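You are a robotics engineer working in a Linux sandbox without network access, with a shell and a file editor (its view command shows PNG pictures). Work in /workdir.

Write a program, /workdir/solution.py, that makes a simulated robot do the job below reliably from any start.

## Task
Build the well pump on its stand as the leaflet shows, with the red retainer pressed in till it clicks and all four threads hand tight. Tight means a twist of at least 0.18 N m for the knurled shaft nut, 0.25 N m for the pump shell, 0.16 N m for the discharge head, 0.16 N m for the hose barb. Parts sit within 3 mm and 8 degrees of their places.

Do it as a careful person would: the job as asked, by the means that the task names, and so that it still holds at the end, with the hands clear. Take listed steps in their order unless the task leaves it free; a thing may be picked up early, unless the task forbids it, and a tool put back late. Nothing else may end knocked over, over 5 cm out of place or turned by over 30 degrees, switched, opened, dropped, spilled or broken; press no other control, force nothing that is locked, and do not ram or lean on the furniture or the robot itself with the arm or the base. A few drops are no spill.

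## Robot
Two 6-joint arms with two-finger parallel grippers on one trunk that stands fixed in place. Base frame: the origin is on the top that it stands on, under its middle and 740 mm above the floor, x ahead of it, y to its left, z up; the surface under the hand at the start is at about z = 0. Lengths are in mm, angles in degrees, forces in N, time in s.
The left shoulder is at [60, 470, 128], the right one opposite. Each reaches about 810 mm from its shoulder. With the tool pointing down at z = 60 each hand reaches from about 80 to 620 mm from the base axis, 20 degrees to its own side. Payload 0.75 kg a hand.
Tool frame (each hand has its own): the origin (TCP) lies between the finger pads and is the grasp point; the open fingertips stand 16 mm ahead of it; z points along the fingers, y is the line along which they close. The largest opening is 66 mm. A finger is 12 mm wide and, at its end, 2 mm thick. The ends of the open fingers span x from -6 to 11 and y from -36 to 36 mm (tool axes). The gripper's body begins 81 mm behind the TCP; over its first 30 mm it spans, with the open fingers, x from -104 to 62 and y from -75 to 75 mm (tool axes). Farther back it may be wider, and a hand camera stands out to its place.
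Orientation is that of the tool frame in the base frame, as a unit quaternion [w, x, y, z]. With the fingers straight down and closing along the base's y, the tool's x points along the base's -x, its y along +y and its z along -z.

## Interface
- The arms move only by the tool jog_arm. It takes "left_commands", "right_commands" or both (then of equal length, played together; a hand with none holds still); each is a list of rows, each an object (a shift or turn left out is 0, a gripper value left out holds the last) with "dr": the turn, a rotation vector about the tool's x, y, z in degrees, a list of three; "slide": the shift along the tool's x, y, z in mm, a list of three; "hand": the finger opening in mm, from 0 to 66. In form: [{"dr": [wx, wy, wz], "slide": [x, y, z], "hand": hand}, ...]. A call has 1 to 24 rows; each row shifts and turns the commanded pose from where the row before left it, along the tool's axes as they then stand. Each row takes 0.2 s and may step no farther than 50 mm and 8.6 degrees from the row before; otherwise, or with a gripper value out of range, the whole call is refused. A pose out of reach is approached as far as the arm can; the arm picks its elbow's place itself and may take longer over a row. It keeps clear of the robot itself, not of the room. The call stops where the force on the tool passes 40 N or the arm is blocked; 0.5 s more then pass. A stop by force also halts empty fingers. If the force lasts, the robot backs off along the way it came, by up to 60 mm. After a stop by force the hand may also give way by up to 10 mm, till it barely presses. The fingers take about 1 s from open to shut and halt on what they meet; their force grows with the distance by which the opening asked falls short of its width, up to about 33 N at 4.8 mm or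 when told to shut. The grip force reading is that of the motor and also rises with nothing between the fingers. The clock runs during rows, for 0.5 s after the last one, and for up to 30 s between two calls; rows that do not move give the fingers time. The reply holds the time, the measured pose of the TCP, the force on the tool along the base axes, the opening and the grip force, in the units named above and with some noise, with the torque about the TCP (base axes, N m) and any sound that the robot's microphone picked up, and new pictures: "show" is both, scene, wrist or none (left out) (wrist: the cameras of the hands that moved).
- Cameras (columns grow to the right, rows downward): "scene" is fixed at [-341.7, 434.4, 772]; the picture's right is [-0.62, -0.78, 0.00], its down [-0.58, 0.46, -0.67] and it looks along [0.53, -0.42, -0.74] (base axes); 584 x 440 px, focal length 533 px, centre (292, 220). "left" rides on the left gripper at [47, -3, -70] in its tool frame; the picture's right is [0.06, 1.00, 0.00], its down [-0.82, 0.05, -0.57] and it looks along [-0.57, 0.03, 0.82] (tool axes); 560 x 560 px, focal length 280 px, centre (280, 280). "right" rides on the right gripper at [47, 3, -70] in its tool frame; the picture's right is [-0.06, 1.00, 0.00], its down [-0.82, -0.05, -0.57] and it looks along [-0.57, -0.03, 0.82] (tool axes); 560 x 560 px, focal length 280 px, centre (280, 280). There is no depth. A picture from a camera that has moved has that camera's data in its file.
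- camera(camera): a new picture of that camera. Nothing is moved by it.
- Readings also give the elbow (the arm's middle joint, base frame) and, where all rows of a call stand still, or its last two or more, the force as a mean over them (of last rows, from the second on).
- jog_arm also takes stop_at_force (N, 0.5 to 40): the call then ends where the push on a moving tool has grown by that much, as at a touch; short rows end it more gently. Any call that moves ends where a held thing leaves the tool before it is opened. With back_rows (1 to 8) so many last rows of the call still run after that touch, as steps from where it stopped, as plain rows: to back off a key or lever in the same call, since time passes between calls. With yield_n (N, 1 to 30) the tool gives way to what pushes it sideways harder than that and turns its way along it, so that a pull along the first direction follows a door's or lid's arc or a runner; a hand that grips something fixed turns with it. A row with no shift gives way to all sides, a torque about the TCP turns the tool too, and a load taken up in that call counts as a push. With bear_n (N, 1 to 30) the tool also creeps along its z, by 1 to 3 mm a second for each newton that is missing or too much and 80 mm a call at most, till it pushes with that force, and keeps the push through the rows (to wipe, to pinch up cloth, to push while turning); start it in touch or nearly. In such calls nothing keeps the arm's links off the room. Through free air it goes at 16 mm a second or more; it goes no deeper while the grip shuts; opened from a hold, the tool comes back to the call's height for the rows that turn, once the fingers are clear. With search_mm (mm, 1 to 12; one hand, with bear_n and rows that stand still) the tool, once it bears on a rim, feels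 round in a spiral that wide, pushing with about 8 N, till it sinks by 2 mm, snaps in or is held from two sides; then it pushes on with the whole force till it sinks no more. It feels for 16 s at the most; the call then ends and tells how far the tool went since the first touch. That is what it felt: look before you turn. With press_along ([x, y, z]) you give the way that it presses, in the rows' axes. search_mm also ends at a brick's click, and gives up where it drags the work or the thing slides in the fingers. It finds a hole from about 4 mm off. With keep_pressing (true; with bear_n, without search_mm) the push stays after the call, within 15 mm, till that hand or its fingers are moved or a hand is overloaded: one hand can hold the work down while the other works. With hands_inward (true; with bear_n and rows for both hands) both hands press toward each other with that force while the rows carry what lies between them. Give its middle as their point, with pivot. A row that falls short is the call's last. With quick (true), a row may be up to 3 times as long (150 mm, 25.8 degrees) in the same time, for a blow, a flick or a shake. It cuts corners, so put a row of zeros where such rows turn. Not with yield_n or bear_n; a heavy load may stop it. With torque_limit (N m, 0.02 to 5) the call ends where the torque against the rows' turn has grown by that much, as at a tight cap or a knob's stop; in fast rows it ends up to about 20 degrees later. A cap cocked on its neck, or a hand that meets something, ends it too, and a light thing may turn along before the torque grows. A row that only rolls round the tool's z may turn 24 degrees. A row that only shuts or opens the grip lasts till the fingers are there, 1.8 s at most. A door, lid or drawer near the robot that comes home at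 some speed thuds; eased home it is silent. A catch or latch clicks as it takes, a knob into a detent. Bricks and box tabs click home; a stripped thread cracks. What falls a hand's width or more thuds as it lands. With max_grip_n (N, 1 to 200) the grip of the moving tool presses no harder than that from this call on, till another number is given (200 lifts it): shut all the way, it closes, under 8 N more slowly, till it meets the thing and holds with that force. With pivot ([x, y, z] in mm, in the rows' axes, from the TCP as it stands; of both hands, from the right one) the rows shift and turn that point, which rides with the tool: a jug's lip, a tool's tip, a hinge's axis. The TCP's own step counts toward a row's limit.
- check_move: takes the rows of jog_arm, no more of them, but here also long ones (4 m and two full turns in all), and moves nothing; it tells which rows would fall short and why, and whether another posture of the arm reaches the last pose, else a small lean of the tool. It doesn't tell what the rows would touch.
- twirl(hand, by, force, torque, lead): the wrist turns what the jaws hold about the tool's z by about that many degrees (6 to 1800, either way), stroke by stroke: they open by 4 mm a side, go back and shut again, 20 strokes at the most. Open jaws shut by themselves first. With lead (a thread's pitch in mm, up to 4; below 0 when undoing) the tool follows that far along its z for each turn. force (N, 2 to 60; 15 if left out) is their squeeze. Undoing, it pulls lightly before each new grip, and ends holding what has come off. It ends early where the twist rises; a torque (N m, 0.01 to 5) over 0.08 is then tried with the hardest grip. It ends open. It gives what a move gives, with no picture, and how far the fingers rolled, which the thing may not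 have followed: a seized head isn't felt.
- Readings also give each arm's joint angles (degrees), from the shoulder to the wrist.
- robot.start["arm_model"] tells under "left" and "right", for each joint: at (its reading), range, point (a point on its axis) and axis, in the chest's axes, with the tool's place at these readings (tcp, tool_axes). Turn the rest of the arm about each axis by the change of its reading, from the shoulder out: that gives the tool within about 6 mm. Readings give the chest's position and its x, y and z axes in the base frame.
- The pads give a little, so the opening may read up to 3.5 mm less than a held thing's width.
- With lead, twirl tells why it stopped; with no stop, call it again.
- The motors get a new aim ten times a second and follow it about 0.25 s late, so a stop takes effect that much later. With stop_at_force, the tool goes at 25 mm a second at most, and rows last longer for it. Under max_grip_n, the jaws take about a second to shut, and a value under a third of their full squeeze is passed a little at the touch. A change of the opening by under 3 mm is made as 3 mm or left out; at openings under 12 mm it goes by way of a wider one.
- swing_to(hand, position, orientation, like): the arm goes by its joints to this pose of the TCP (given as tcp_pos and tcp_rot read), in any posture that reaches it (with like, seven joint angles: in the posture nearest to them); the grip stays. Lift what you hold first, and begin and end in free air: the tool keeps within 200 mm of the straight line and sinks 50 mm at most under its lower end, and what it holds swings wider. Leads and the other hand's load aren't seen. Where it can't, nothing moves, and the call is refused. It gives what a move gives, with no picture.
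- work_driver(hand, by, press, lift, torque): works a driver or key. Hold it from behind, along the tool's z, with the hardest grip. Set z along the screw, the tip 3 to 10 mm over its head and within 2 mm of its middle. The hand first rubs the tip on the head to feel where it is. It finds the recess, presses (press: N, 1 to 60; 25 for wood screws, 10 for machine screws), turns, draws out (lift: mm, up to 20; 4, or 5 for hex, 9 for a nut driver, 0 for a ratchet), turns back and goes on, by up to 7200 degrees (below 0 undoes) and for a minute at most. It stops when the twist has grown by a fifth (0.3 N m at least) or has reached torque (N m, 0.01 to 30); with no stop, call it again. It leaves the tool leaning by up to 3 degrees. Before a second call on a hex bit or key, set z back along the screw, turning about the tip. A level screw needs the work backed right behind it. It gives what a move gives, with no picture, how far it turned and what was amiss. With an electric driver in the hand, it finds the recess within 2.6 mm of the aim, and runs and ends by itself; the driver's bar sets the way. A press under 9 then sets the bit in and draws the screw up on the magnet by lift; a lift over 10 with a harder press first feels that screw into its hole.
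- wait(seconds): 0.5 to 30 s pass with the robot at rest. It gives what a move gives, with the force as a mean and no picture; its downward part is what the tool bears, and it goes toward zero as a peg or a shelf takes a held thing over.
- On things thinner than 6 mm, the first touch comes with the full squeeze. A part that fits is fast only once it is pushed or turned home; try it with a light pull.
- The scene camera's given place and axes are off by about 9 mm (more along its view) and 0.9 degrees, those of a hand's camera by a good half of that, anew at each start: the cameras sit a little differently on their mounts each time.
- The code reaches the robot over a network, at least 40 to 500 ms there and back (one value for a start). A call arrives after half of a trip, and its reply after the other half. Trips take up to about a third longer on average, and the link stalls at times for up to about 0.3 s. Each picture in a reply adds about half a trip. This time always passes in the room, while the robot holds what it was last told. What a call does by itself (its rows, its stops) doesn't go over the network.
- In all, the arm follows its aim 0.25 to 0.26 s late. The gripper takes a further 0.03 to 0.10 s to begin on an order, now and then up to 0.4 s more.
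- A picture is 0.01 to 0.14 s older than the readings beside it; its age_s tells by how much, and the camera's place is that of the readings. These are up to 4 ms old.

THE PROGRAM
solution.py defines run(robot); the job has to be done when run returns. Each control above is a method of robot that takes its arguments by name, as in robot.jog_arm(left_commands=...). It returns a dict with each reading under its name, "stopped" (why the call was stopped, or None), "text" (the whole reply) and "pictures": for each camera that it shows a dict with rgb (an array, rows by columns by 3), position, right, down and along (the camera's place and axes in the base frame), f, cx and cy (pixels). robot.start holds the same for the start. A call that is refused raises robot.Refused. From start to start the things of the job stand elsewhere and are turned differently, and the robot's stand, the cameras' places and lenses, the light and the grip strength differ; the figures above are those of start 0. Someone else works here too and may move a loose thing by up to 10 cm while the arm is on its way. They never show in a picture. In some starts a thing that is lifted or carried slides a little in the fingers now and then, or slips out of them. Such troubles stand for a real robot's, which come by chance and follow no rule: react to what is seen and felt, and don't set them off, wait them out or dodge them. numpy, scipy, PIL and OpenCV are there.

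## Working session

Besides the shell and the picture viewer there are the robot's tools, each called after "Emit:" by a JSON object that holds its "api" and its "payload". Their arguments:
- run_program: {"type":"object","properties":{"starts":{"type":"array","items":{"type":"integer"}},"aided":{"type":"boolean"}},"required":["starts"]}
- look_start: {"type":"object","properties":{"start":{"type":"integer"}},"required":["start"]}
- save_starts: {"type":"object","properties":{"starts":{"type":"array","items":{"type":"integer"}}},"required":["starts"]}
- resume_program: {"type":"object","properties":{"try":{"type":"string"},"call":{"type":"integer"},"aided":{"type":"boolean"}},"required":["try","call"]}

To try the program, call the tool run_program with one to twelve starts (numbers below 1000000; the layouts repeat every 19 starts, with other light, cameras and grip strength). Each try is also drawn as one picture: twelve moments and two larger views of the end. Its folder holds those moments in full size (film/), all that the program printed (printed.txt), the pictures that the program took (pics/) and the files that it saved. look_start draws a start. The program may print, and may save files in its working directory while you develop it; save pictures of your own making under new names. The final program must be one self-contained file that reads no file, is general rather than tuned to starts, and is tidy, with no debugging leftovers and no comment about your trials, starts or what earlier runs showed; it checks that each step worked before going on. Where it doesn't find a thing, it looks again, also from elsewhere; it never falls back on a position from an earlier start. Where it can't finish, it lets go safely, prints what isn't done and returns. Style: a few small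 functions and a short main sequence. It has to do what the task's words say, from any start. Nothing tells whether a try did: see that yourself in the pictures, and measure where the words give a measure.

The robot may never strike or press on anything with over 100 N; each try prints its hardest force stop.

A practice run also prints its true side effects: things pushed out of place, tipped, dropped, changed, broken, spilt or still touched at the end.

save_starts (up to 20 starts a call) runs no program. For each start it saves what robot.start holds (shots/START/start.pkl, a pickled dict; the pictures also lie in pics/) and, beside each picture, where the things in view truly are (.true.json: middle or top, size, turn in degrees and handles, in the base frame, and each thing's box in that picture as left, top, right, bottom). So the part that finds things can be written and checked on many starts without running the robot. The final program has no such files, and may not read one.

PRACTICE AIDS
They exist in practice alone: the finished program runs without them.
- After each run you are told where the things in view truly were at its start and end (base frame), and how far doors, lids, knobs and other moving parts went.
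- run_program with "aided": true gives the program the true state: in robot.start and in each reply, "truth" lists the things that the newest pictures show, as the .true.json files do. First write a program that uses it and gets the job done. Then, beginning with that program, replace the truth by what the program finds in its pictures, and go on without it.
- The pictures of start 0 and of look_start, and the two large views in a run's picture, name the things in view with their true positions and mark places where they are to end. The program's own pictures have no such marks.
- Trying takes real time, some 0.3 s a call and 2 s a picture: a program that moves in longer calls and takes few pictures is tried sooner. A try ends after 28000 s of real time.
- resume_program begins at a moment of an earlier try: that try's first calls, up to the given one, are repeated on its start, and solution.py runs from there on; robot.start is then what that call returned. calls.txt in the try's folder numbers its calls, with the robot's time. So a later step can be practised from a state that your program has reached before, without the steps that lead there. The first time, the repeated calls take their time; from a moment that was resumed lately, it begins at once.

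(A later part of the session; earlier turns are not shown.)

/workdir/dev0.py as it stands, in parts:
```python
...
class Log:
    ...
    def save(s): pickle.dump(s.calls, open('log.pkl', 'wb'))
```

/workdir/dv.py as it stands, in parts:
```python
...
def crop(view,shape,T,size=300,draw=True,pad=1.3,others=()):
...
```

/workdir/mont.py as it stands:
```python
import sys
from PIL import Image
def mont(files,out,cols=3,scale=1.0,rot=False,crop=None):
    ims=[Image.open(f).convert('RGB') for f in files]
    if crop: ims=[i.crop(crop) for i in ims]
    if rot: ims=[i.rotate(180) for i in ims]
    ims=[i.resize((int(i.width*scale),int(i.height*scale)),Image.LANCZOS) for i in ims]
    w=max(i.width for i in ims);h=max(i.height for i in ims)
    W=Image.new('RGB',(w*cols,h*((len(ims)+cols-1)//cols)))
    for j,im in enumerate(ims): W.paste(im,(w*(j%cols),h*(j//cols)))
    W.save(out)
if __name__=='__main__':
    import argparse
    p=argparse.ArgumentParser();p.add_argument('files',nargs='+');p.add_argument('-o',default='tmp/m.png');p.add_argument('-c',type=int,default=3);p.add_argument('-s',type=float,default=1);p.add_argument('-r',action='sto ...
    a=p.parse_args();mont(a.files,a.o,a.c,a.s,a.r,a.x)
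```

View /workdir/tmp/m.png

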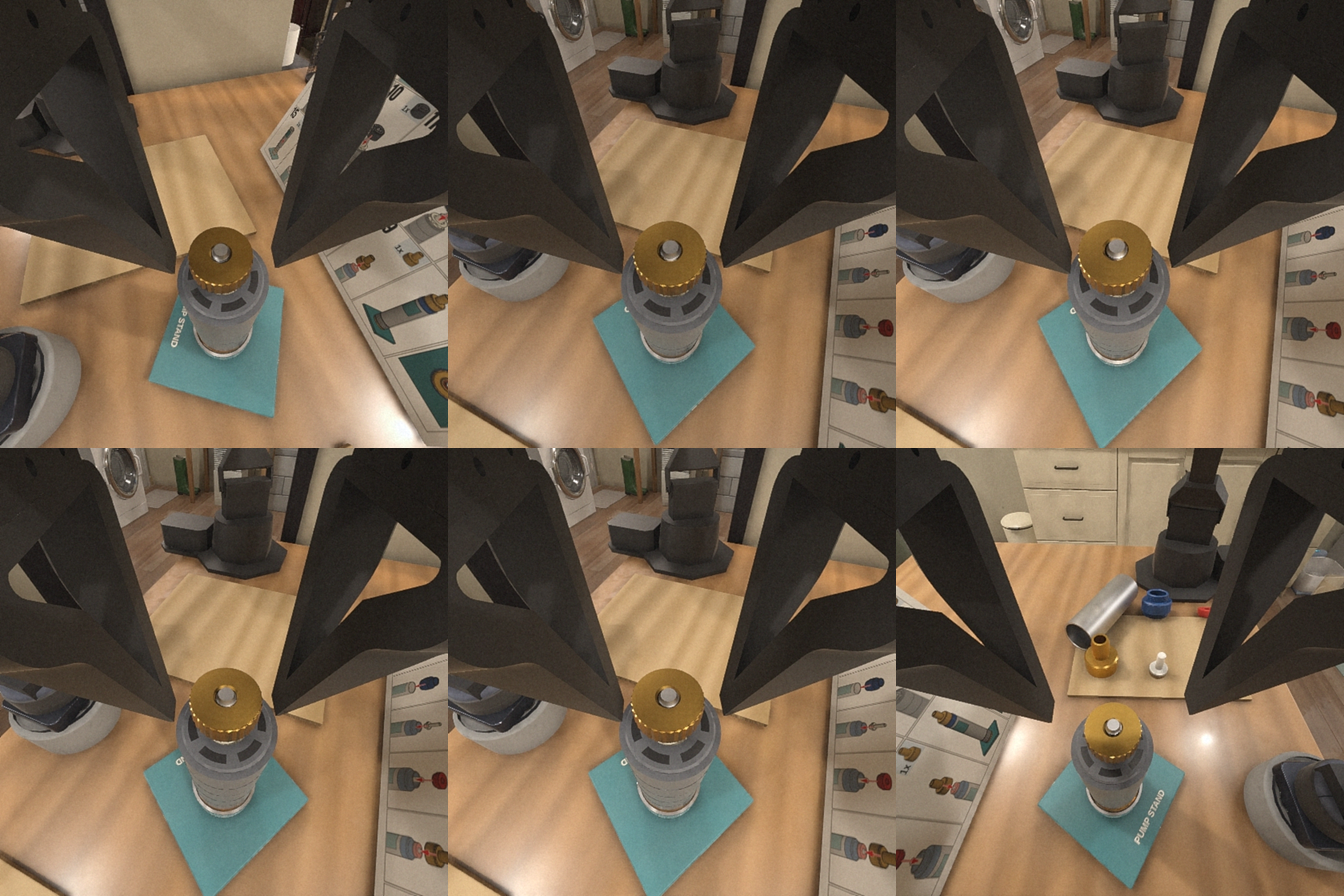

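```bash
cd /workdir; P=runs/046_start68/pics; grep -n "on thread" runs/046_start64/dbg.txt | head -3;  grep -n "on thread" runs/046_start57/dbg.txt | head -3; ./py - <<'E'
from PIL import Image
import glob
fs=['runs/046_start68/pics/%s.png'%n for n in ('497_left','498_left','500_left','510_left','512_right','534_right','573_right','620_right','669_right','701_right')]
W=Image.new('RGB',(5*300,2*300))
for i,f in enumerate(fs):
    im=Image.open(f).rotate(180).crop((215,240,345,370)).resize((300,300),Image.LANCZOS)
    W.paste(im,(300*(i%5),300*(i//5)))
W.save('tmp/m.png')
E
```

```text
464:438 911s on thread [ 2.92 1.13 178.59] 1.43 0.70
494:486 1022s on thread [ 0.11 1.13 171.15] 1.16 0.58
556:552 1137s on thread [-0.39 0.11 49.6 ] 0.82 0.76
431:412 757s on thread [ -0.55 -1.54 179.01] 0.80 0.64
467:465 859s on thread [ 3.96 -3.73 173.98] 0.23 0.46
528:530 956s on thread [ 0.17 -0.41 50.81] 0.41 0.62
```

View /workdir/tmp/m.png

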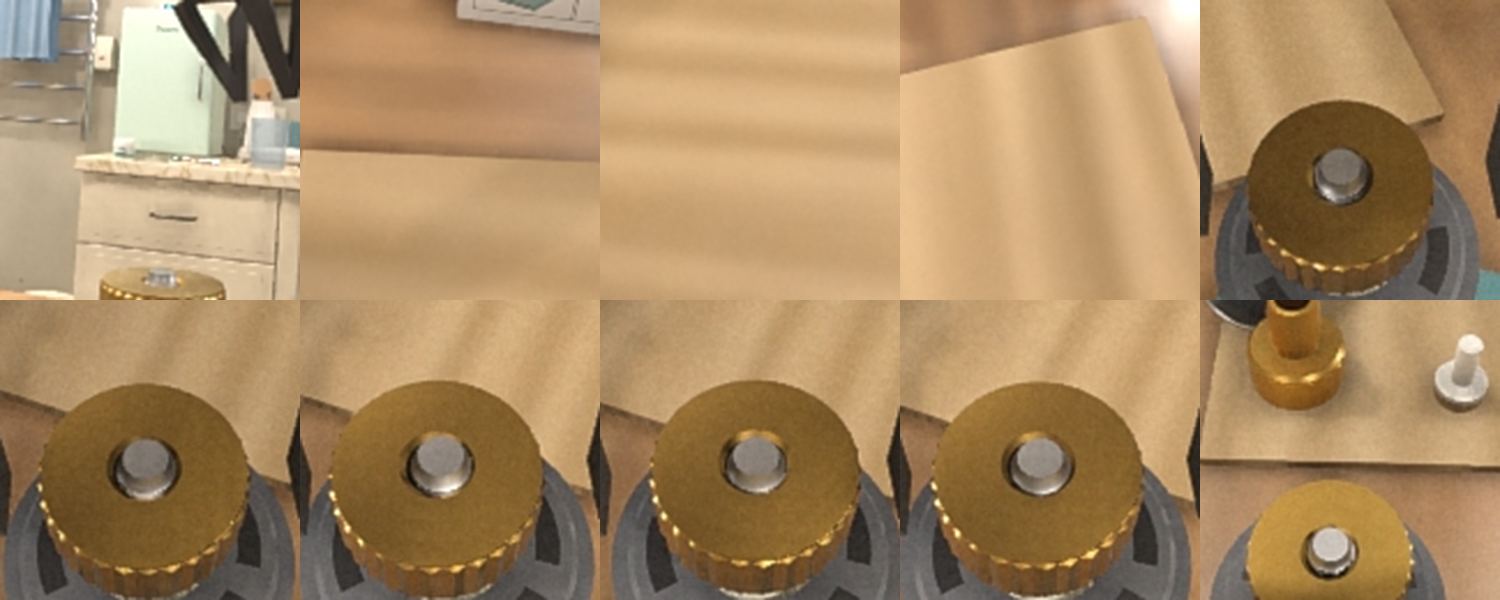

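```bash
cd /workdir; P=runs/046_start68/pics; cat runs/046_start68/printed.txt; ./py mont.py -r -c 4 -s 0.66 $P/449_left.png $P/450_left.png $P/454_left.png $P/470_left.png $P/471_left.png $P/478_left.png $P/489_left.png $P/494_left.png $P/497_left.png $P/433_left.png $P/418_left.png $P/415_left.png -o tmp/m.png
```

```text
Trying again: there is no free way for the left arm
Trying again: the shaft nut slipped out of the fingers
Trying again: the shaft nut is not home
The shaft nut took a twist of 0.06 N m.
The shaft nut took a twist of 0.07 N m.
The shaft nut took a twist of 0.04 N m.
The shaft nut took a twist of 0.08 N m.
Trying again: the shaft nut does not get tight
```

View /workdir/tmp/m.png

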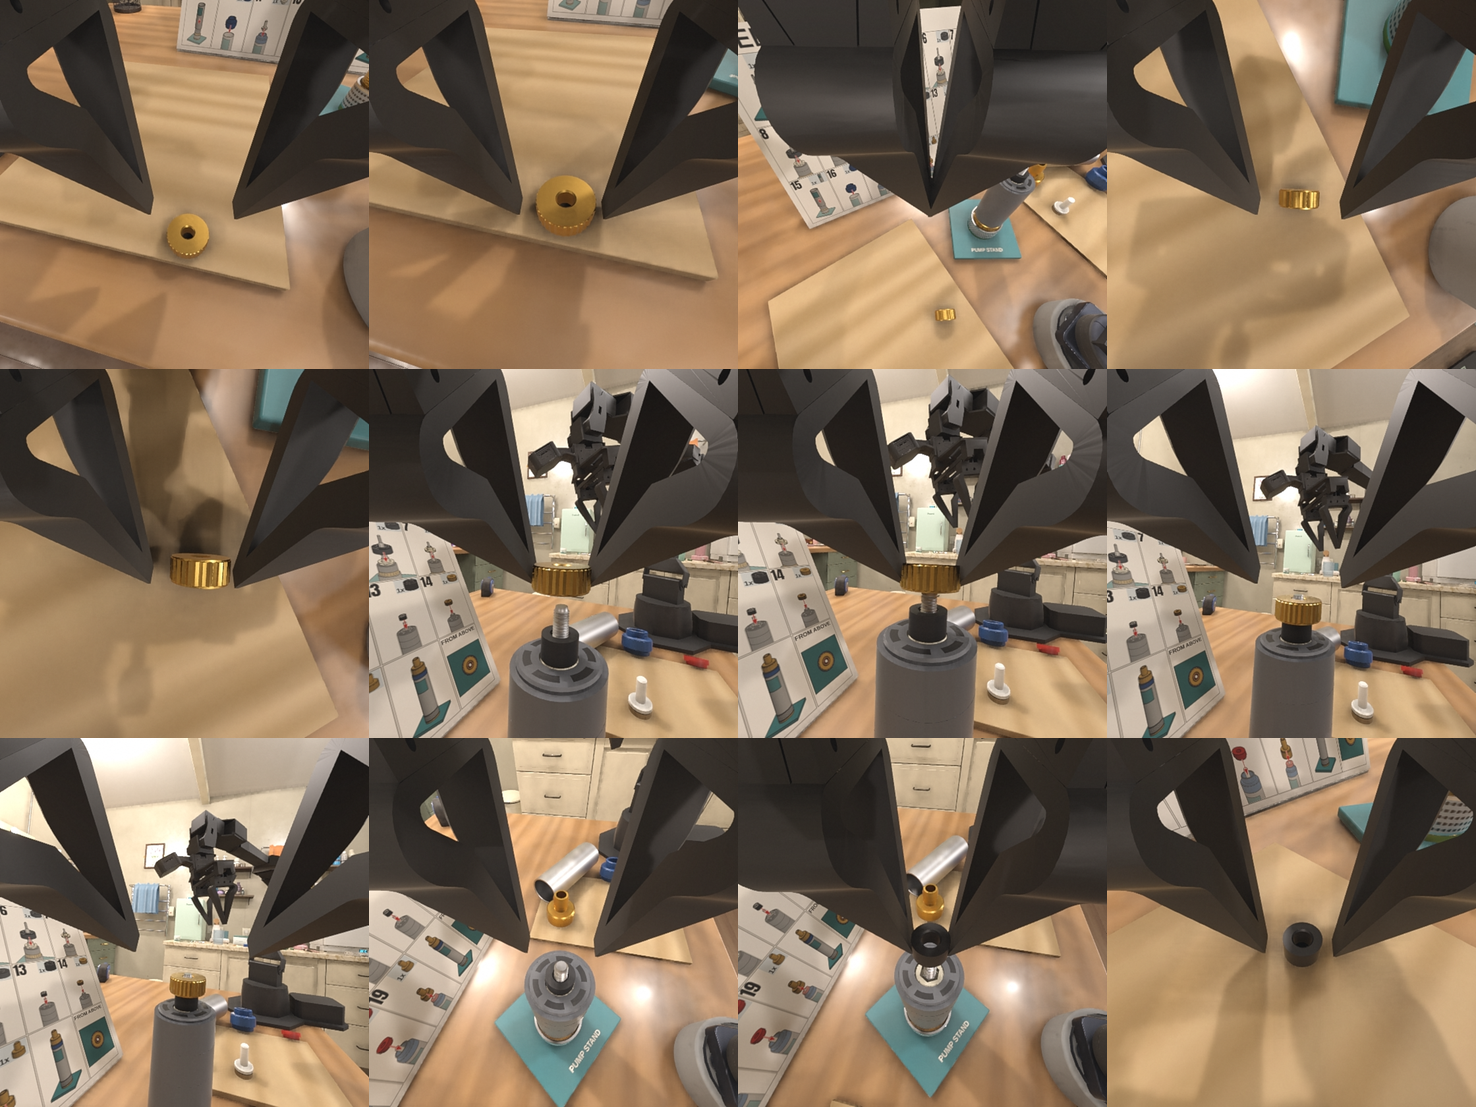

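```bash
cd /workdir; ./py - <<'E'
from PIL import Image
P='runs/046_start68/pics/%s.png'
L=[('450_left',(300,310)),('449_left',(285,357)),('534_right',(277,315)),('620_right',(277,315)),('471_left',(303,307)),('489_left',(291,318)),('494_left',(289,365)),('478_left',(292,321))]
W=Image.new('RGB',(4*380,2*380))
for i,(f,(x,y)) in enumerate(L):
    im=Image.open(P%f).rotate(180).crop((x-55,y-55,x+55,y+55)).resize((380,380),Image.LANCZOS)
    W.paste(im,(380*(i%4),380*(i//4)))
W.save('tmp/m.png')
E
cat e5.py; cat hs.sh
```

```text
_travel = Bench.travel
def drop(bench, arm, step):
    """carry toward the pump and let go on the way"""
    _, angle, end = fitting(bench, arm, step, arm.load.pose)
    goal = over(arm, on_pump(arm, 0, angle), bench.pump.height + 12)
    path = route(arm, arm.solve(goal), bench.obstacles(arm))
    k = int(RNG.integers(0, min(9, len(path) - 2)))
    if k: arm.follow(path[:k])
    dbg('DROP', step.kind.name, (arm.pose @ arm.load.pose)[:3, 3])
    arm.jog([{'hand': float(opening_for(step.kind))}, STILL, STILL])
def _harness(robot):
    global RNG
    bench = Bench(robot)
    RNG = np.random.default_rng(int(abs(robot.start['left_tcp_pos'][0] + robot.start['right_tcp_pos'][1]) * 10))
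    take_stock(bench)
    res = []
    for i in RNG.permutation([0, 1, 2, 11, 12, 13, 14, 15, 16, 17]):
        step = LEAFLET[i]; bench.done = LEAFLET[:i]
        checkpoint(bench)
        dropped = False; ok = False
        for mishaps in range(7):
            bench.mishaps = max(mishaps - 1, 0)
            try:
                if mishaps: recover(bench, step)
                if step.kind in bench.missing(): raise Trouble('missing')
                if dropped and step.kind in (IMPELLER, DIFFUSER):
                    others = [p for p in bench.parts if p.kind is step.kind and id(p) in known]
                    for p in others: p.kind, p.was = Kind('x', 'left', [tube(0, step.kind.shape.radius, 22)], None, None, None), p.kind
                try:
                    arm = fetch(bench, step)
                finally:
                    for p in bench.parts: p.kind = getattr(p, 'was', p.kind)
                if not dropped:
                    keepalive = list(bench.parts); known = {id(p) for p in keepalive}
                    drop(bench, arm, step); dropped = True
                    raise Trouble('dropped')
                look_at_load(arm)
                dbg('RECOVERED', step.kind.name, mishaps)
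                set_down(bench, arm); ok = True
                break
            except Trouble as t:
                dbg('TROUBLE', t)
        res.append('%s %s%d' % (step.kind.name[-5:], 'ok' if ok else 'FAIL', mishaps))
        if not ok:
            with suppress(Trouble): free_hand(bench)
    print(', '.join(res))
run = _harness
#!/bin/sh
# hs.sh RUNNO: harness episodes that needed more than the drop itself
for r in runs/$1_*; do echo == $r; grep -E "DROP|RECOVERED|TROUBLE|Traceback|=====" $r/dbg.txt | grep -v "TROUBLE dropped" | sed 's/ [0-9]*s / /; s/TROUBLE the//' | awk '/=====/{if(t)print b; b=""; t=0; p=""; next} {k=$0; sub(/^[0-9]+ /,"",k); if(k!=p) b=b " | " $0; p=k; if($0!~/DROP|RECOVERED/) t=1} END{if(t)print b}' | cut -c1-520; done
```

View /workdir/tmp/m.png

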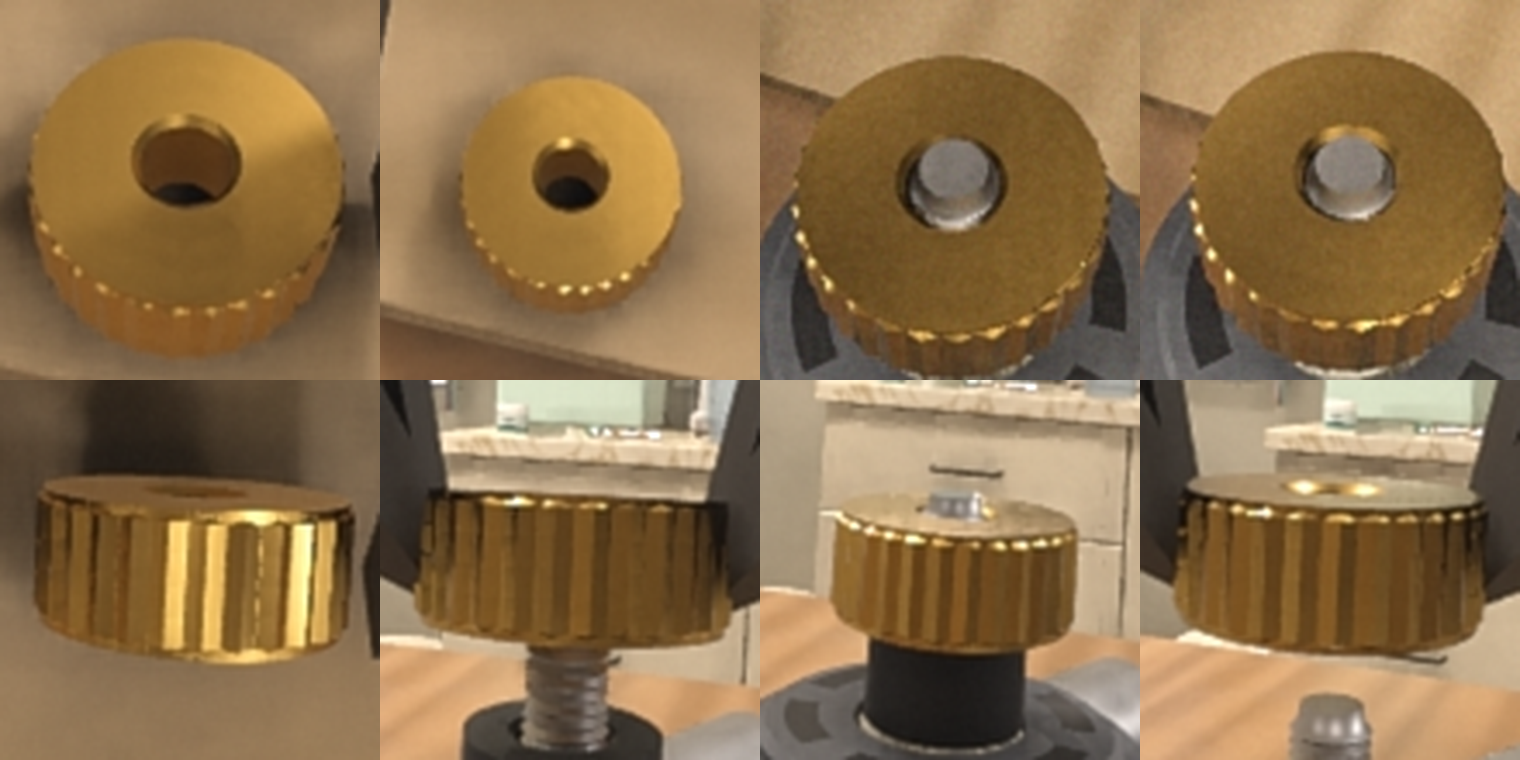

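```bash
cd /workdir; for s in 57 58 59 60 61 62 63 64; do echo == $s; grep -E "TROUBLE|CUT" runs/046_start$s/dbg.txt | cut -c1-170; grep -c CAUGHT runs/046_start$s/dbg.txt; tail -1 runs/046_start$s/dbg.txt | cut -c1-60; done; cat ep.py
```

```text
== 57
331 639s CUT left ['stopped in row 5 (left hand): the force on the tool passed its limit at 41 N (the readings are from after the stop); the commanded pose is now the mea
457 850s CUT right ['stopped in row 14 (right hand): the torque grew by the amount asked; the commanded pose is now the measured one']
552 1006s CUT right ['stopped in row 9 (right hand): the torque grew by the amount asked; the commanded pose is now the measured one']
622 1120s CUT right ['stopped in row 9 (right hand): the torque grew by the amount asked; the commanded pose is now the measured one']
759 1376s CUT right ['stopped in row 8 (right hand): the torque grew by the amount asked; the commanded pose is now the measured one']
4
782 1407s stand [-0.1 -0.81 -0.2 ] 0.60 0.40
== 58
139 334s TROUBLE the impeller is not where it was
186 440s CUT left ['stopped in row 3 (left hand): the force on the tool passed its limit at 46 N (the readings are from after the stop); the commanded pose is now the mea
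364 779s TROUBLE the impeller has not stayed where it was put
513 1102s CUT right ['stopped in row 15 (right hand): the torque grew by the amount asked; the commanded pose is now the measured one']
639 1352s CUT right ['stopped in row 8 (right hand): the torque grew by the amount asked; the commanded pose is now the measured one']
707 1484s CUT right ['stopped in row 10 (right hand): the torque grew by the amount asked; the commanded pose is now the measured one']
844 1743s CUT right ['stopped in row 7 (right hand): the torque grew by the amount asked; the commanded pose is now the measured one']
857 1762s CUT right ['stopped in row 2 (right hand): the torque grew by the amount asked; the commanded pose is now the measured one']
1
882 1800s route 15 3
== 59
336 733s CUT left ['stopped in row 8 (left hand): the held thing left the tool; the commanded pose is now the measured one']
336 733s TROUBLE the impeller slipped out of the fingers
353 786s TROUBLE the impeller is not where it was
487 1109s CUT right ['stopped in row 14 (right hand): the torque grew by the amount asked; the commanded pose is now the measured one']
512 1149s CUT right ['stopped in row 4 (right hand): the held thing left the tool; the commanded pose is now the measured one']
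512 1149s TROUBLE the pump shell slipped out of the fingers
578 1316s CUT right ['stopped in row 8 (right hand): the torque grew by the amount asked; the commanded pose is now the measured one']
642 1444s CUT right ['stopped in row 6 (right hand): the torque grew by the amount asked; the commanded pose is now the measured one']
793 1764s CUT right ['stopped in row 8 (right hand): the torque grew by the amount asked; the commanded pose is now the measured one']
8
818 1804s stand [ 0.19 -0.31 -3.32] 0.63 0.25
== 60
268 566s CUT left ['stopped in row 6 (left hand): the force on the tool passed its limit at 43 N (the readings are from after the stop); the commanded pose is now the mea
434 904s CUT right ['stopped in row 3 (right hand): the torque grew by the amount asked; the commanded pose is now the measured one']
520 1056s CUT right ['stopped in row 11 (right hand): the torque grew by the amount asked; the commanded pose is now the measured one']
579 1169s CUT right ['stopped in row 9 (right hand): the torque grew by the amount asked; the commanded pose is now the measured one']
741 1473s CUT right ['stopped in row 8 (right hand): the torque grew by the amount asked; the commanded pose is now the measured one']
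8
761 1502s route 15 0
== 61
475 756s TROUBLE the shaft nut cannot be gripped as it has to be
496 836s TROUBLE there is no free way for the left arm
578 1030s CUT right ['stopped in row 12 (right hand): the torque grew by the amount asked; the commanded pose is now the measured one']
692 1216s CUT right ['stopped in row 11 (right hand): the torque grew by the amount asked; the commanded pose is now the measured one']
749 1322s CUT right ['stopped in row 7 (right hand): the torque grew by the amount asked; the commanded pose is now the measured one']
878 1566s CUT right ['stopped in row 8 (right hand): the torque grew by the amount asked; the commanded pose is now the measured one']
5
896 1592s stand [ 0.03 -0.25 -0.29] 0.65 0.40
== 62
286 550s TROUBLE the impeller is not home
383 735s CUT left ['stopped in row 7 (left hand): the held thing left the tool; the commanded pose is now the measured one']
383 735s TROUBLE the impeller slipped out of the fingers
423 827s TROUBLE the impeller is not home
451 916s TROUBLE the impeller is not home
546 1124s CUT right ['stopped in row 3 (right hand): the held thing left the tool; the commanded pose is now the measured one']
584 1207s CUT right ['stopped in row 16 (right hand): the torque grew by the amount asked; the commanded pose is now the measured one']
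666 1345s CUT right ['stopped in row 8 (right hand): the torque grew by the amount asked; the commanded pose is now the measured one']
735 1466s CUT right ['stopped in row 8 (right hand): the torque grew by the amount asked; the commanded pose is now the measured one']
886 1736s CUT right ['stopped in row 8 (right hand): the torque grew by the amount asked; the commanded pose is now the measured one']
6
909 1767s stand [ 0.27 0.05 -0.32] 0.63 0.58
== 63
85 240s CUT left ['stopped in row 6 (left hand): the force on the tool passed its limit at 41 N (the readings are from after the stop); the commanded pose is now the meas
88 246s TROUBLE the impeller is not home
474 1116s CUT right ['stopped in row 16 (right hand): the torque grew by the amount asked; the commanded pose is now the measured one']
639 1450s CUT right ['stopped in row 8 (right hand): the torque grew by the amount asked; the commanded pose is now the measured one']
698 1582s CUT right ['stopped in row 7 (right hand): the torque grew by the amount asked; the commanded pose is now the measured one']
808 1840s CUT right ['stopped in row 8 (right hand): the torque grew by the amount asked; the commanded pose is now the measured one']
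6
836 1888s stand [ 0.21 -0.01 -0.18] 0.59 0.66
== 64
162 378s CUT left ['stopped in row 4 (left hand): the force on the tool passed its limit at 44 N (the readings are from after the stop); the commanded pose is now the mea
478 1011s CUT right ['stopped in row 14 (right hand): the torque grew by the amount asked; the commanded pose is now the measured one']
571 1187s CUT right ['stopped in row 8 (right hand): the torque grew by the amount asked; the commanded pose is now the measured one']
632 1307s CUT right ['stopped in row 6 (right hand): the torque grew by the amount asked; the commanded pose is now the measured one']
784 1601s CUT right ['stopped in row 8 (right hand): the torque grew by the amount asked; the commanded pose is now the measured one']
5
805 1634s route 15 1
"""ep.py RUN name lo hi: compact episode: one line per call"""
import pickle,sys,re,numpy as np
run,name=sys.argv[1:3];lo,hi=map(int,sys.argv[3:5])
L=pickle.load(open(run+'/log.pkl','rb'));lines={}
for l in open(run+'/dbg.txt'):
    w=l.split(None,2);i=int(w[0])
    if lo<=i<=hi:
        t=re.sub(r'-?\d+\.\d*',lambda m:'%.1f'%float(m[0]) if abs(float(m[0]))>1 or ' press' in l or ' trim' in l else m[0],w[2].strip()).replace('[ ','[').replace(' ]',']')
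        if t.startswith('press'):
            p=re.findall(r'\[([^\]]*)\]',t);t='press [%s] F%s Fz%s'%(p[0],t.split(']')[2].split()[0],p[2].split(',')[-1] if len(p)>2 else '')
        if t.startswith('trim'): t=t.split(']')[0]+']'
        lines.setdefault(i,[]).append(t[:80])
last=None
for i in range(lo,hi+1):
    T=L[i][2].get('truth',[]);st=[t for t in T if t['name']=='pump stand'];t=[t for t in T if name in t['name']];s=''
    if t and st:
        t=min(t,key=lambda t:abs(t['centre'][0]-st[0]['centre'][0])+abs(t['centre'][1]-st[0]['centre'][1])-t['centre'][2])
        s='T(%g %g z%g t%s)'%(t['centre'][0]-st[0]['centre'][0],t['centre'][1]-st[0]['centre'][1],t['centre'][2]-t['size'][2]/2,t.get('tilt'))+(' st t%s'%st[0]['tilt'] if st[0].get('tilt') else '')
    if i in lines or s!=last: print(i,s if s!=last else '','; '.join(lines.get(i,[])))
    last=s
```

```bash
cd /workdir; ./py ep.py runs/046_start62 impeller 262 312 | cut -c1-220; echo; ./py ep.py runs/046_start62 impeller 400 480 | cut -c1-220
```

```text
262 T(0 -1 z187 t1) trim [0.7 0.5 2.7]
263 T(3 0 z189 t0) trim [-2.8 -0.9 0.8]
265 T(0 -3 z182 t1) press [2.2 -0.3 182.3] F0.6 Fz 1.2
266 T(-1 -1 z172 t1) press [0.2 -1.3 172.1] F0.1 Fz 0.7
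267 T(-1 -1 z169 t1) press [0.7 -1.1 169.7] F0.9 Fz 0.8
268 T(-1 -1 z166 t0) press [0.9 -0.9 166.6] F0.2 Fz 1.2
269 T(-1 -2 z162 t1) trim [1.1 1.4 -0.0]
270 T(-1 -1 z160 t1) trim [0.7 -0.2 2.1]
271 T(0 0 z159 t1) trim [0.2 -0.6 3.2]
272 T(-1 -2 z162 t1) trim [0.7 1.9 -0.3]
273 T(0 0 z163 t1) 
274 T(0 -2 z155 t1) press [1.2 0.1 155.8] F0.6 Fz 5.7
275 T(0 -1 z150 t6) press [0.9 0.9 151.1] F2.5 Fz 5.5
276  press [0.8 0.9 150.6] F6.4 Fz 11.6
277 T(0 -1 z149 t5) press [0.8 0.7 149.9] F10.1 Fz 17.6
278  press [0.8 0.5 149.6] F14.0 Fz 17.9
279  press [0.7 0.6 149.4] F18.0 Fz 24.4
280 T(0 -1 z148 t5) press [0.8 0.6 147.8] F21.3 Fz 27.8
281 T(0 0 z146 t4) press [0.6 0.7 146.2] F24.6 Fz 29.9
282 T(0 0 z121 t0) press [-0.9 0.3 120.6] F17.1 Fz 21.7
283 T(0 0 z121 t1) press [-0.4 0.5 120.5] F20.2 Fz 24.5
286  released impeller [0.01 1.3 2.2 -1.2 -0.45 0.01] 0.51; TROUBLE the impeller is not home
300  stand [-0.05 0.07 -0.01] 0.44 0.35; not impeller [-47.0 76.8 -3.8] 0.00 0.09; not impeller [106.7 -31.5 16.3] 151.2 0.21; not impeller [-30.3 109.9 11.2] 0.00 0.09; not impeller [95.1 -4.8 -2.9] 0.00 0.12; not impel
301  fetch 4.5; pick left diffuser [250.4 293.4 7.8] 1.1 pitch 0.00
302  look diffuser [0.55 0.15 -1.3 -0.38 -0.32 -0.] 0.61
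303  look diffuser [-0.14 -0.04 0.68 -0.3 0.09 0.] 0.57; trim [-2.4 -1.9 2.4]
304  trim [1.9 0.5 0.9]
305  trim [-0.7 0.5 0.6]
306  gripped 46.9 [-0.47 0.55 0.64 -0.51 0.64 0.58]
307  fitting 2.2 120 117 [-79.6 44.6 47.2 0.59 88.2 0.95]
308  load [-0.31 -0.02 -0.07 -0.17 -0.54 -0.01] 0.48 46.9; stand [0.28 0.19 -0.02] 0.53 0.46; fitting 2.2 120 117 [-79.6 45.3 46.1 0.51 89.4 1.0]
309  press [1.2 1.2 190.6] F1.0 Fz 1.4
310  press [1.9 0.9 182.9] F1.7 Fz 0.5
311  press [2.4 0.6 181.4] F2.5 Fz 1.6
312  press [2.3 0.7 179.6] F2.3 Fz 1.9

400 T(0 0 z121 t1) fetch 6.1; pick left impeller [65.7 230.7 8.2] 0.00 pitch 30.0
401  look impeller [-1.3 1.4 -0.3 0.4 0.69 -0.] 0.63
402  look impeller [0.39 -0.25 0.54 -0.36 -0.85 -0.] 0.58; trim [-0.1 -0.5 0.6]; socket -3.2
403  gripped 17.5 [0.18 -0.24 0.77 -0.36 -0.84 3.0]
404  fitting 2.8 300 140 [-75.7 23.1 81.0 -12.6 47.4 23.7]
405 T(4 -1 z193 t1) load [-0.4 0.25 0.3 -0.44 -0.08 0.27] 0.67 17.5; stand [0.54 -0.35 0.28] 0.48 0.33; fitting 2.8 300 140 [-75.5 22.9 81.3 -13.0 47.2 23.8]
406 T(-1 -1 z188 t0) trim [0.8 0.4 -0.0]
407 T(0 0 z188 t0) trim [-0.4 -0.6 0.3]
408 T(-1 0 z182 t1) press [0.8 0.5 182.2] F1.1 Fz 1.9
409 T(-1 0 z170 t1) press [0.7 0.3 170.7] F-0.1 Fz 1.3
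410 T(-1 0 z168 t1) press [0.8 0.3 168.7] F0.3 Fz 1.3
411 T(0 0 z163 t1) trim [0.5 -0.2 -0.0]
412 T(0 -1 z154 t1) press [-0.5 0.5 154.9] F0.3 Fz 3.4
413 T(0 -1 z152 t7) press [-1.3 1.6 152.2] F3.1 Fz 10.7
414 T(0 -1 z150 t7) press [-1.1 1.3 150.2] F6.3 Fz 12.8
415 T(0 -1 z149 t7) press [-1.1 1.4 149.3] F9.9 Fz 16.4
416  press [-1.1 1.4 149.1] F13.8 Fz 19.5
417 T(0 -1 z148 t7) press [-1.1 1.1 148.5] F17.6 Fz 22.9
418  press [-1.1 1.2 148.2] F21.5 Fz 28.7
419 T(0 -1 z147 t6) press [-0.8 1.0 147.5] F25.2 Fz 30.7
420 T(0 -1 z147 t5) press [-1.1 0.7 147.0] F28.8 Fz 34.8
423  released impeller [-0.1 0.81 7.4 4.2 0.13 -0.24] 0.65; TROUBLE the impeller is not home
437  stand [-0.31 0.33 -0.12] 0.42 0.37; gone shaft nut [-11.9 151.0 9.1] 0.41; not impeller [83.8 70.3 5.1] 0.00 0.11; not impeller [-39.2 59.3 5.2] 15.7 0.12; not impeller [300.1 68.2 4.5] 0.00 0.10; not impeller [106.
438  fetch 4.8; pick left impeller [154.3 -30.5 145.9] 1.5 pitch 10.0
439  look impeller [0.06 -0.93 1.4 1.4 0.62 0.02] 0.60
440  look impeller [-0.39 0.03 -1.2 0.63 0.17 0.] 0.47; trim [2.5 -0.7 1.1]
441  trim [0.3 -0.5 -0.9]; socket -20.0
442 T(0 -1 z147 t4) gripped 17.6 [0.31 -0.64 -1.0 0.58 -1. 20.0]
443 T(0 0 z146 t1) press [-0.2 -0.9 147.3] F5.0 Fz 6.5
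444  press [0.2 -0.8 146.6] F9.5 Fz 16.6
445 T(0 0 z141 t1) press [0.1 -0.8 141.7] F11.8 Fz 20.4
446 T(0 0 z141 t0) press [-0.1 -1.0 140.3] F15.2 Fz 25.1
447  press [0.0 -0.9 138.0] F17.4 Fz 28.8
448 T(0 0 z141 t1) press [-0.1 -0.9 137.9] F19.6 Fz 32.8
449 T(0 0 z141 t0) 
451  released impeller [-0.22 0.04 2.1 -0.77 0.03 0.] 0.64; TROUBLE the impeller is not home
464  stand [0.02 -0.23 -0.07] 0.42 0.38; not impeller [-54.1 75.2 18.8] 127.1 0.24; not impeller [287.3 58.0 -3.0] 0.00 0.09; not impeller [107.9 -29.2 21.1] 147.8 0.23; not impeller [211.3 -46.4 7.1] 0.00 0.13; not impe
465  fetch 6.0; pick left diffuser [176.5 294.9 8.0] 2.4 pitch 20.0
467  look diffuser [-0.18 1.5 -0.64 -0.7 -0.76 -0.01] 0.61
468  look diffuser [0.04 -0.42 0.33 -1.4 0.01 0.01] 0.55; trim [0.4 -0.6 0.2]
469  gripped 47.2 [0.59 -0.69 0.66 -1.4 0.09 -0.01]
470  fitting 2.1 0 137 [-79.1 27.9 72.7 -0.64 58.2 1.2]
472  load [-1.0 -0.21 0.84 0.13 -0.19 -0.05] 0.58 46.8; stand [0.17 0.22 0.1] 0.50 0.44; fitting 2.2 0 137 [-79.1 27.8 72.8 -0.53 58.4 1.1]
473  press [2.2 -0.2 184.3] F0.1 Fz 0.6
474  press [1.3 -0.1 180.8] F0.5 Fz 0.6
475  trim [1.2 0.6 -1.1]
476  trim [-0.0 -0.5 1.1]
477  press [0.6 0.2 165.2] F-0.3 Fz 0.6
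478  press [1.1 0.2 154.4] F-0.9 Fz 1.3
479  trim [1.1 -0.4 -0.0]
480  trim [-0.9 -0.2 0.2]
```

```bash
cd /workdir; ./py ep.py runs/046_start61 "nut" 440 530 | cut -c1-250; echo; ./py ep.py runs/046_start62 "nut" 530 600 | cut -c1-250
```

```text
440 T(-212 117 z5 t23) 
475  TROUBLE the shaft nut cannot be gripped as it has to be
490  stand [0.07 -0.44 -0.04] 0.49 0.36; found shaft nut [-0.8 82.9 5.5] 25.0 0.66
491  fetch 24.6; pick left shaft nut [-0.8 82.9 5.5] 25.0 pitch 60.0
492  look shaft nut [0.15 -0.66 -0.2 -1.4 1.0 0.5] 0.64
493  look shaft nut [0.48 -0.56 -0.62 -0.51 -0.5 -0.21] 0.59; trim [-1.7 -1.5 -0.7]
494  trim [-1.3 -0.5 0.6]
495 T(-211 117 z5 t23) gripped 26.8 [-0.72 -0.3 0.81 -0.52 -0.69 0.1]
496 T(-215 117 z48 t24) fitting 6.4 0 179 [-53.7 40.6 62.0 -60.0 81.5 98.9]; TROUBLE there is no free way for the left arm
497 T(-216 116 z49 t24) set down [195.5 212.4 3.1] 15.0
498 T(-36 247 z44 t25) 
499 T(-14 245 z47 t16) load [0.15 1.1 -0.51 -0.06 -0.03 0.09] 0.85 26.6
500 T(-17 249 z27 t16) 
501 T(-16 249 z21 t15) press [-1.6 4.4 17.8] F-0.7 Fz 0.0
502 T(-16 249 z14 t16) press [-0.9 2.4 11.0] F-1.4 Fz 0.5
503 T(-16 250 z9 t6) press [-1.6 2.0 6.6] F2.6 Fz 6.9
504 T(-16 250 z9 t4) press [-1.5 1.7 6.0] F8.0 Fz 13.8
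506 T(-16 249 z8 t0) 
507  released shaft nut [-1.8 0.53 1.8 -0.03 0.1 -0.] 0.71
519  stand [-0.1 -0.18 0.03] 0.50 0.26
520  fetch 4.2; pick left shaft nut [194.7 213.4 8.4] 0.77 pitch 10.0
521  look shaft nut [-0.62 -0.08 -0.26 0.19 -0.34 -0.] 0.74
522  look shaft nut [0.03 -0.09 -0.09 0.07 -0.51 0.] 0.72; trim [1.5 -0.5 -0.5]
523 T(-15 250 z8 t0) gripped 25.1 [2.2 -0.43 -0.29 0.22 -0.7 0.19]
524 T(-16 251 z52 t0) fitting 1.7 170 179 [-73.7 40.6 43.2 0.76 85.8 -3.0]
525 T(1 -2 z199 t0) load [0.05 -0.03 0.32 -0.32 -0.08 0.06] 0.65 25.1; stand [0.1 0.62 -0.02] 0.56 0.48; fitting 1.7 170 179 [-73.6 40.9 42.6 0.46 86.4 -2.9]
526 T(-2 -1 z192 t1) trim [1.3 0.1 0.0]
527 T(-1 0 z192 t0) trim [-0.3 -1.0 0.0]
528  trim [-0.3 -0.9 0.0]
529 T(0 -1 z192 t0) trim [-0.4 -0.0 -0.3]
530 T(-1 0 z185 t0) press [0.9 0.2 184.6] F0.7 Fz -0.2

530 T(0 0 z179 t0) on thread [-0.71 0.2 178.7] 0.63 0.69
532  trim [-4.9 -1.4 3.0]
533  trim [-3.4 -3.3 -2.8]
534  trim [-1.2 -2.8 -4.1]
535  trim [0.4 -2.1 -4.1]
538 T(0 0 z178 t0) stroke [1.4 1.2 184.3] 160.9 27.1 0.06
540  trim [0.5 3.1 2.9]
541  trim [-1.2 -1.4 -2.1]
542  trim [1.6 1.0 1.6]
543  trim [-1.1 -0.8 4.4]
546  CUT right ['stopped in row 3 (right hand): the held thing left the tool; the com; stroke [-14.4 6.3 192.6] -92.7 0.00 0.03
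549  trim [-17.9 2.4 -11.8]
550  trim [-9.2 0.9 -11.2]
551  trim [-8.8 1.0 -11.4]
552  trim [-8.6 0.9 -11.4]
554  on thread [0.31 -0.38 178.3] 0.35 0.54
555  trim [9.7 0.1 -0.6]
556  trim [0.7 -0.8 0.5]
558 T(0 0 z177 t0) stroke [0.86 -0.43 181.8] 161.1 25.3 0.05
560  trim [1.4 -0.2 4.2]
561  trim [-1.6 0.7 -0.1]
562  trim [0.0 -3.0 -2.7]
563  trim [3.4 2.1 2.7]
566 T(0 0 z176 t0) stroke [0.52 -2.6 182.1] 161.0 25.4 0.09
568  trim [0.2 -3.5 0.1]
569  trim [-0.3 1.8 0.0]
570  trim [-0.3 0.5 -0.5]
572 T(0 0 z175 t0) stroke [0.74 -2.2 182.4] 160.0 25.4 0.03
574  trim [-0.1 -0.3 0.3]
576 T(0 0 z174 t0) stroke [0.78 -1.3 180.4] 159.6 25.4 0.07
578  trim [0.1 -1.1 0.4]
580 T(0 0 z173 t0) stroke [0.75 -1.9 179.3] 159.7 25.4 0.08
582  trim [0.4 -0.7 0.8]
584 T(0 0 z172 t0) CUT right ['stopped in row 16 (right hand): the torque grew by the amount asked;; stroke [3.1 -3.1 177.7] 159.5 25.5 -0.07
587  trim [2.1 1.1 -1.8]
588  trim [-0.3 0.5 -2.5]
589  trim [1.3 -2.1 -7.5]
590  trim [-0.7 -0.0 -3.7]
592  on thread [2.1 -2.5 171.5] 0.40 0.54
593  trim [-2.4 4.9 -2.4]
594  trim [0.7 -0.7 -6.1]
595  trim [-0.9 0.1 -4.6]
596  trim [0.7 2.3 -2.5]
600  twist -36.6 0.16 26.6
```

```bash
cd /workdir; grep -n "=====" runs/046_start60/dbg.txt | tail -5; grep -H CAUGHT runs/046_start*/dbg.txt | awk '{print $1,$4}' | sed 's/runs.046_start//; s/.dbg.txt//' | tr '\n' ';'; ./py ep.py runs/046_start60 "poppet" 600 680 | cut -c1-200
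```

```text
465:456 932s ===== s13 pump shell
542:546 1089s ===== s14 discharge head
597:613 1212s ===== s15 valve poppet
667:674 1322s ===== s16 retainer
696:702 1377s ===== s17 hose barb
57:494 155.81;57:504 156.31;57:672 212.25;57:678 211.77;58:590 155.90;59:130 61.75;59:197 83.24;59:319 123.49;59:685 223.91;59:697 211.46;59:703 211.90;59:709 212.32;59:715 212.32;60:473 155.77;60:630 212.32;60:636 212.69;60:641 211.18;60:646 212.08;60:652 212.79;60:658 211.92;60:664 213.60;61:614 156.95;61:625 155.47;61:636 155.49;61:644 155.29;61:792 222.64;62:330 123.72;62:341 123.36;62:351 122.81;62:363 123.02;62:777 212.18;62:784 212.77;63:422 185.73;63:556 156.00;63:567 156.03;63:576 159.75;63:586 156.67;63:595 156.28;64:343 153.20;64:406 184.15;64:526 154.45;64:676 223.62;64:688 210.26;600 T(-73 -147 z8 t0) twist -32.0 0.24 53.5
601  twist -30.5 0.31 53.5
602  twist -29.2 0.28 53.5
603  twist -28.0 0.28 53.5
604  twist -26.6 0.32 53.5
605  twist -24.8 0.36 53.5
606  twist -23.7 0.37 53.5
607  twist -21.7 0.35 53.5
608  twist -20.6 0.34 53.5
609  twist -18.7 0.39 53.5
610  twist -17.4 0.36 53.5
613  stand [0.06 -0.78 -0.37] 0.73 0.45; ===== s15 valve poppet
614  fetch 4.1; pick right valve poppet [135.9 -181.7 11.1] 0.00 pitch 0.00
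615  look valve poppet [0.43 1.2 -2.3 0.14 0.39 0.] 0.81
616  look valve poppet [0.3 -0.11 1.3 0.25 -0.06 -0.] 0.66; trim [2.8 -0.6 -0.2]
617  trim [0.7 0.6 0.5]
618  gripped 10.8 [0.45 0.73 0.75 0.77 0.67 0.33]
619 T(-73 -148 z53 t0) fitting 3.2 260 207 [71.0 35.1 40.1 -0.1 105.8 -1.2]
620 T(3 -1 z243 t0) load [0.02 -0.3 0.31 -0.22 -0.05 -0.] 0.60 10.8; stand [-0.14 -0.01 0.04] 0.70 0.47; fitting 3.3 260 207 [71.2 35.1 40.0 -0.31 105.9 -1.1]
621 T(0 -1 z235 t0) press [0.3 -0.8 235.4] F0.3 Fz 0.9
622 T(0 1 z229 t0) trim [0.4 -0.8 -0.0]
623 T(0 -2 z229 t1) trim [-0.1 2.7 -0.2]
624 T(1 1 z229 t0) trim [-0.3 -1.1 -0.5]
625 T(0 1 z230 t0) trim [-0.2 -0.9 -0.6]
626 T(0 0 z230 t0) 
627 T(0 2 z224 t1) press [-1.0 1.6 224.3] F2.3 Fz 1.8
628 T(0 2 z218 t1) press [-0.3 1.6 217.9] F4.0 Fz 2.7
629 T(0 2 z212 t0) press [-0.7 2.0 212.4] F5.4 Fz 6.9
630 T(0 2 z212 t1) press [-0.7 2.1 212.3] F8.9 Fz 10.2; CAUGHT 212.3 207
631 T(0 2 z214 t1) 
632 T(0 2 z220 t1) back 6.7 [-1.7, -5.2, -3.5]
633  load [0.46 -0.68 -0.77 -0.08 -0.02 -0.] 0.65 10.8; stand [0.22 -0.24 -0.04] 0.73 0.49
634 T(0 2 z213 t1) press [-0.2 1.7 213.6] F0.9 Fz 2.8
635 T(0 2 z212 t1) press [-0.1 1.9 212.9] F6.3 Fz 8.2
636 T(0 1 z212 t2) press [-0.4 0.8 212.7] F8.9 Fz 14.0; CAUGHT 212.7 207
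637 T(0 1 z213 t2) 
638 T(0 1 z219 t1) back 6.1 [-1.6, -6.1, -3.4]
639  load [-1.1 0.37 1.4 0.45 -0.59 0.02] 0.64 10.8; stand [-0.2 0.13 -0.01] 0.75 0.46
640 T(0 1 z212 t1) press [-1.5 1.4 211.6] F1.4 Fz 2.8
641 T(0 1 z212 t2) press [-1.4 1.4 211.2] F7.0 Fz 8.6; CAUGHT 211.2 207
642 T(0 0 z211 t2) 
643 T(0 1 z219 t1) back 6.9 [-2.0, -5.2, -2.9]
644  load [0.08 -0.26 -0.68 -0.07 -0.4 0.] 0.65 10.8; stand [0.06 0.06 0.02] 0.73 0.48
645 T(0 2 z212 t1) press [0.4 2.2 212.2] F1.7 Fz 3.6
646 T(0 1 z212 t2) press [0.0 2.0 212.1] F7.6 Fz 5.5; CAUGHT 212.1 207
647 T(-1 1 z214 t2) 
648 T(0 2 z220 t0) back 6.4 [-1.8, -5.7, -3.2]
649  load [-0.27 0.07 -0.5 -0.08 -0.22 -0.] 0.63 10.8; stand [-0.19 0.18 0.03] 0.73 0.52
650 T(0 2 z215 t0) press [0.2 0.6 215.2] F2.4 Fz 3.5
651 T(0 2 z212 t1) press [0.3 0.8 212.8] F6.8 Fz 8.0
652  press [0.1 0.8 212.8] F9.0 Fz 16.1; CAUGHT 212.8 207
653 T(0 1 z213 t1) 
654 T(1 2 z220 t1) back 7.1 [-2.1, -6.9, -3.8]
655  load [0.34 0.01 0.06 -0.03 0.05 -0.] 0.67 10.8; stand [0.25 -0.17 -0.03] 0.73 0.51
656 T(0 2 z212 t0) press [-1.0 2.6 212.7] F0.8 Fz 2.7
657 T(0 1 z212 t1) press [-1.1 3.0 212.3] F6.6 Fz 8.2
658 T(0 0 z212 t4) press [-0.7 1.0 211.9] F8.7 Fz 14.3; CAUGHT 211.9 207
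659 T(0 1 z214 t4) 
660 T(0 1 z220 t3) back 6.8 [-2.3, -5.8, -3.5]
661  load [-1.9 0.17 -1.7 -0.26 -4.2 -0.04] 0.64 10.8; stand [-0.16 0.15 0.01] 0.73 0.50
662 T(1 2 z213 t1) press [-0.9 -0.7 214.9] F1.2 Fz -2.6
663 T(0 2 z212 t0) press [-0.9 -0.6 213.9] F6.6 Fz 8.1
664 T(0 1 z212 t1) press [-1.0 -0.8 213.6] F8.8 Fz 14.3; CAUGHT 213.6 207
665 T(0 2 z216 t0) 
666 T(1 2 z222 t2) back 6.3 [-3.8, -9.4, -4.8]
667  load [0.58 0.09 -0.44 -0.14 0.28 -0.02] 0.62 10.8; stand [-0.16 0. 0.22] 0.72 0.58
668 T(-1 2 z213 t1) press [-1.1 2.5 215.4] F0.2 Fz 3.1
669 T(-1 1 z208 t1) press [0.0 2.1 209.6] F2.3 Fz 2.8
670 T(0 1 z204 t1) press [-0.0 2.1 206.5] F6.1 Fz 7.7
671 T(0 0 z204 t0) press [0.1 1.8 206.2] F8.8 Fz 14.1
674  released valve poppet [-0.28 0.49 -0.77 0.71 -0.5 -0.01] 0.75; ===== s16 retainer
675  fetch 3.9; pick right retainer [68.3 -299.3 10.9] 0.00 pitch 0.00
676  look retainer [0.78 -0.18 -2.0 0.23 -0.04 0.] 0.82
677  look retainer [-0.04 -0.03 0.36 -0.28 0.18 0.] 0.79; trim [-0.9 0.9 0.2]
678  gripped 33.8 [-1.0 1.6 0.11 -0.22 0.35 -0.68]
679  fitting 2.6 270 228.5 [70.8 33.6 42.7 0.24 103.5 -2.5]
680  load [0.18 -0.79 -0.07 0.03 0.2 -0.] 0.71 33.8; stand [0.37 -0.32 -0.22] 0.76 0.46; fitting 2.6 270 228.5 [71.0 33.3 43.2 0.16 103.1 -2.2]
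```

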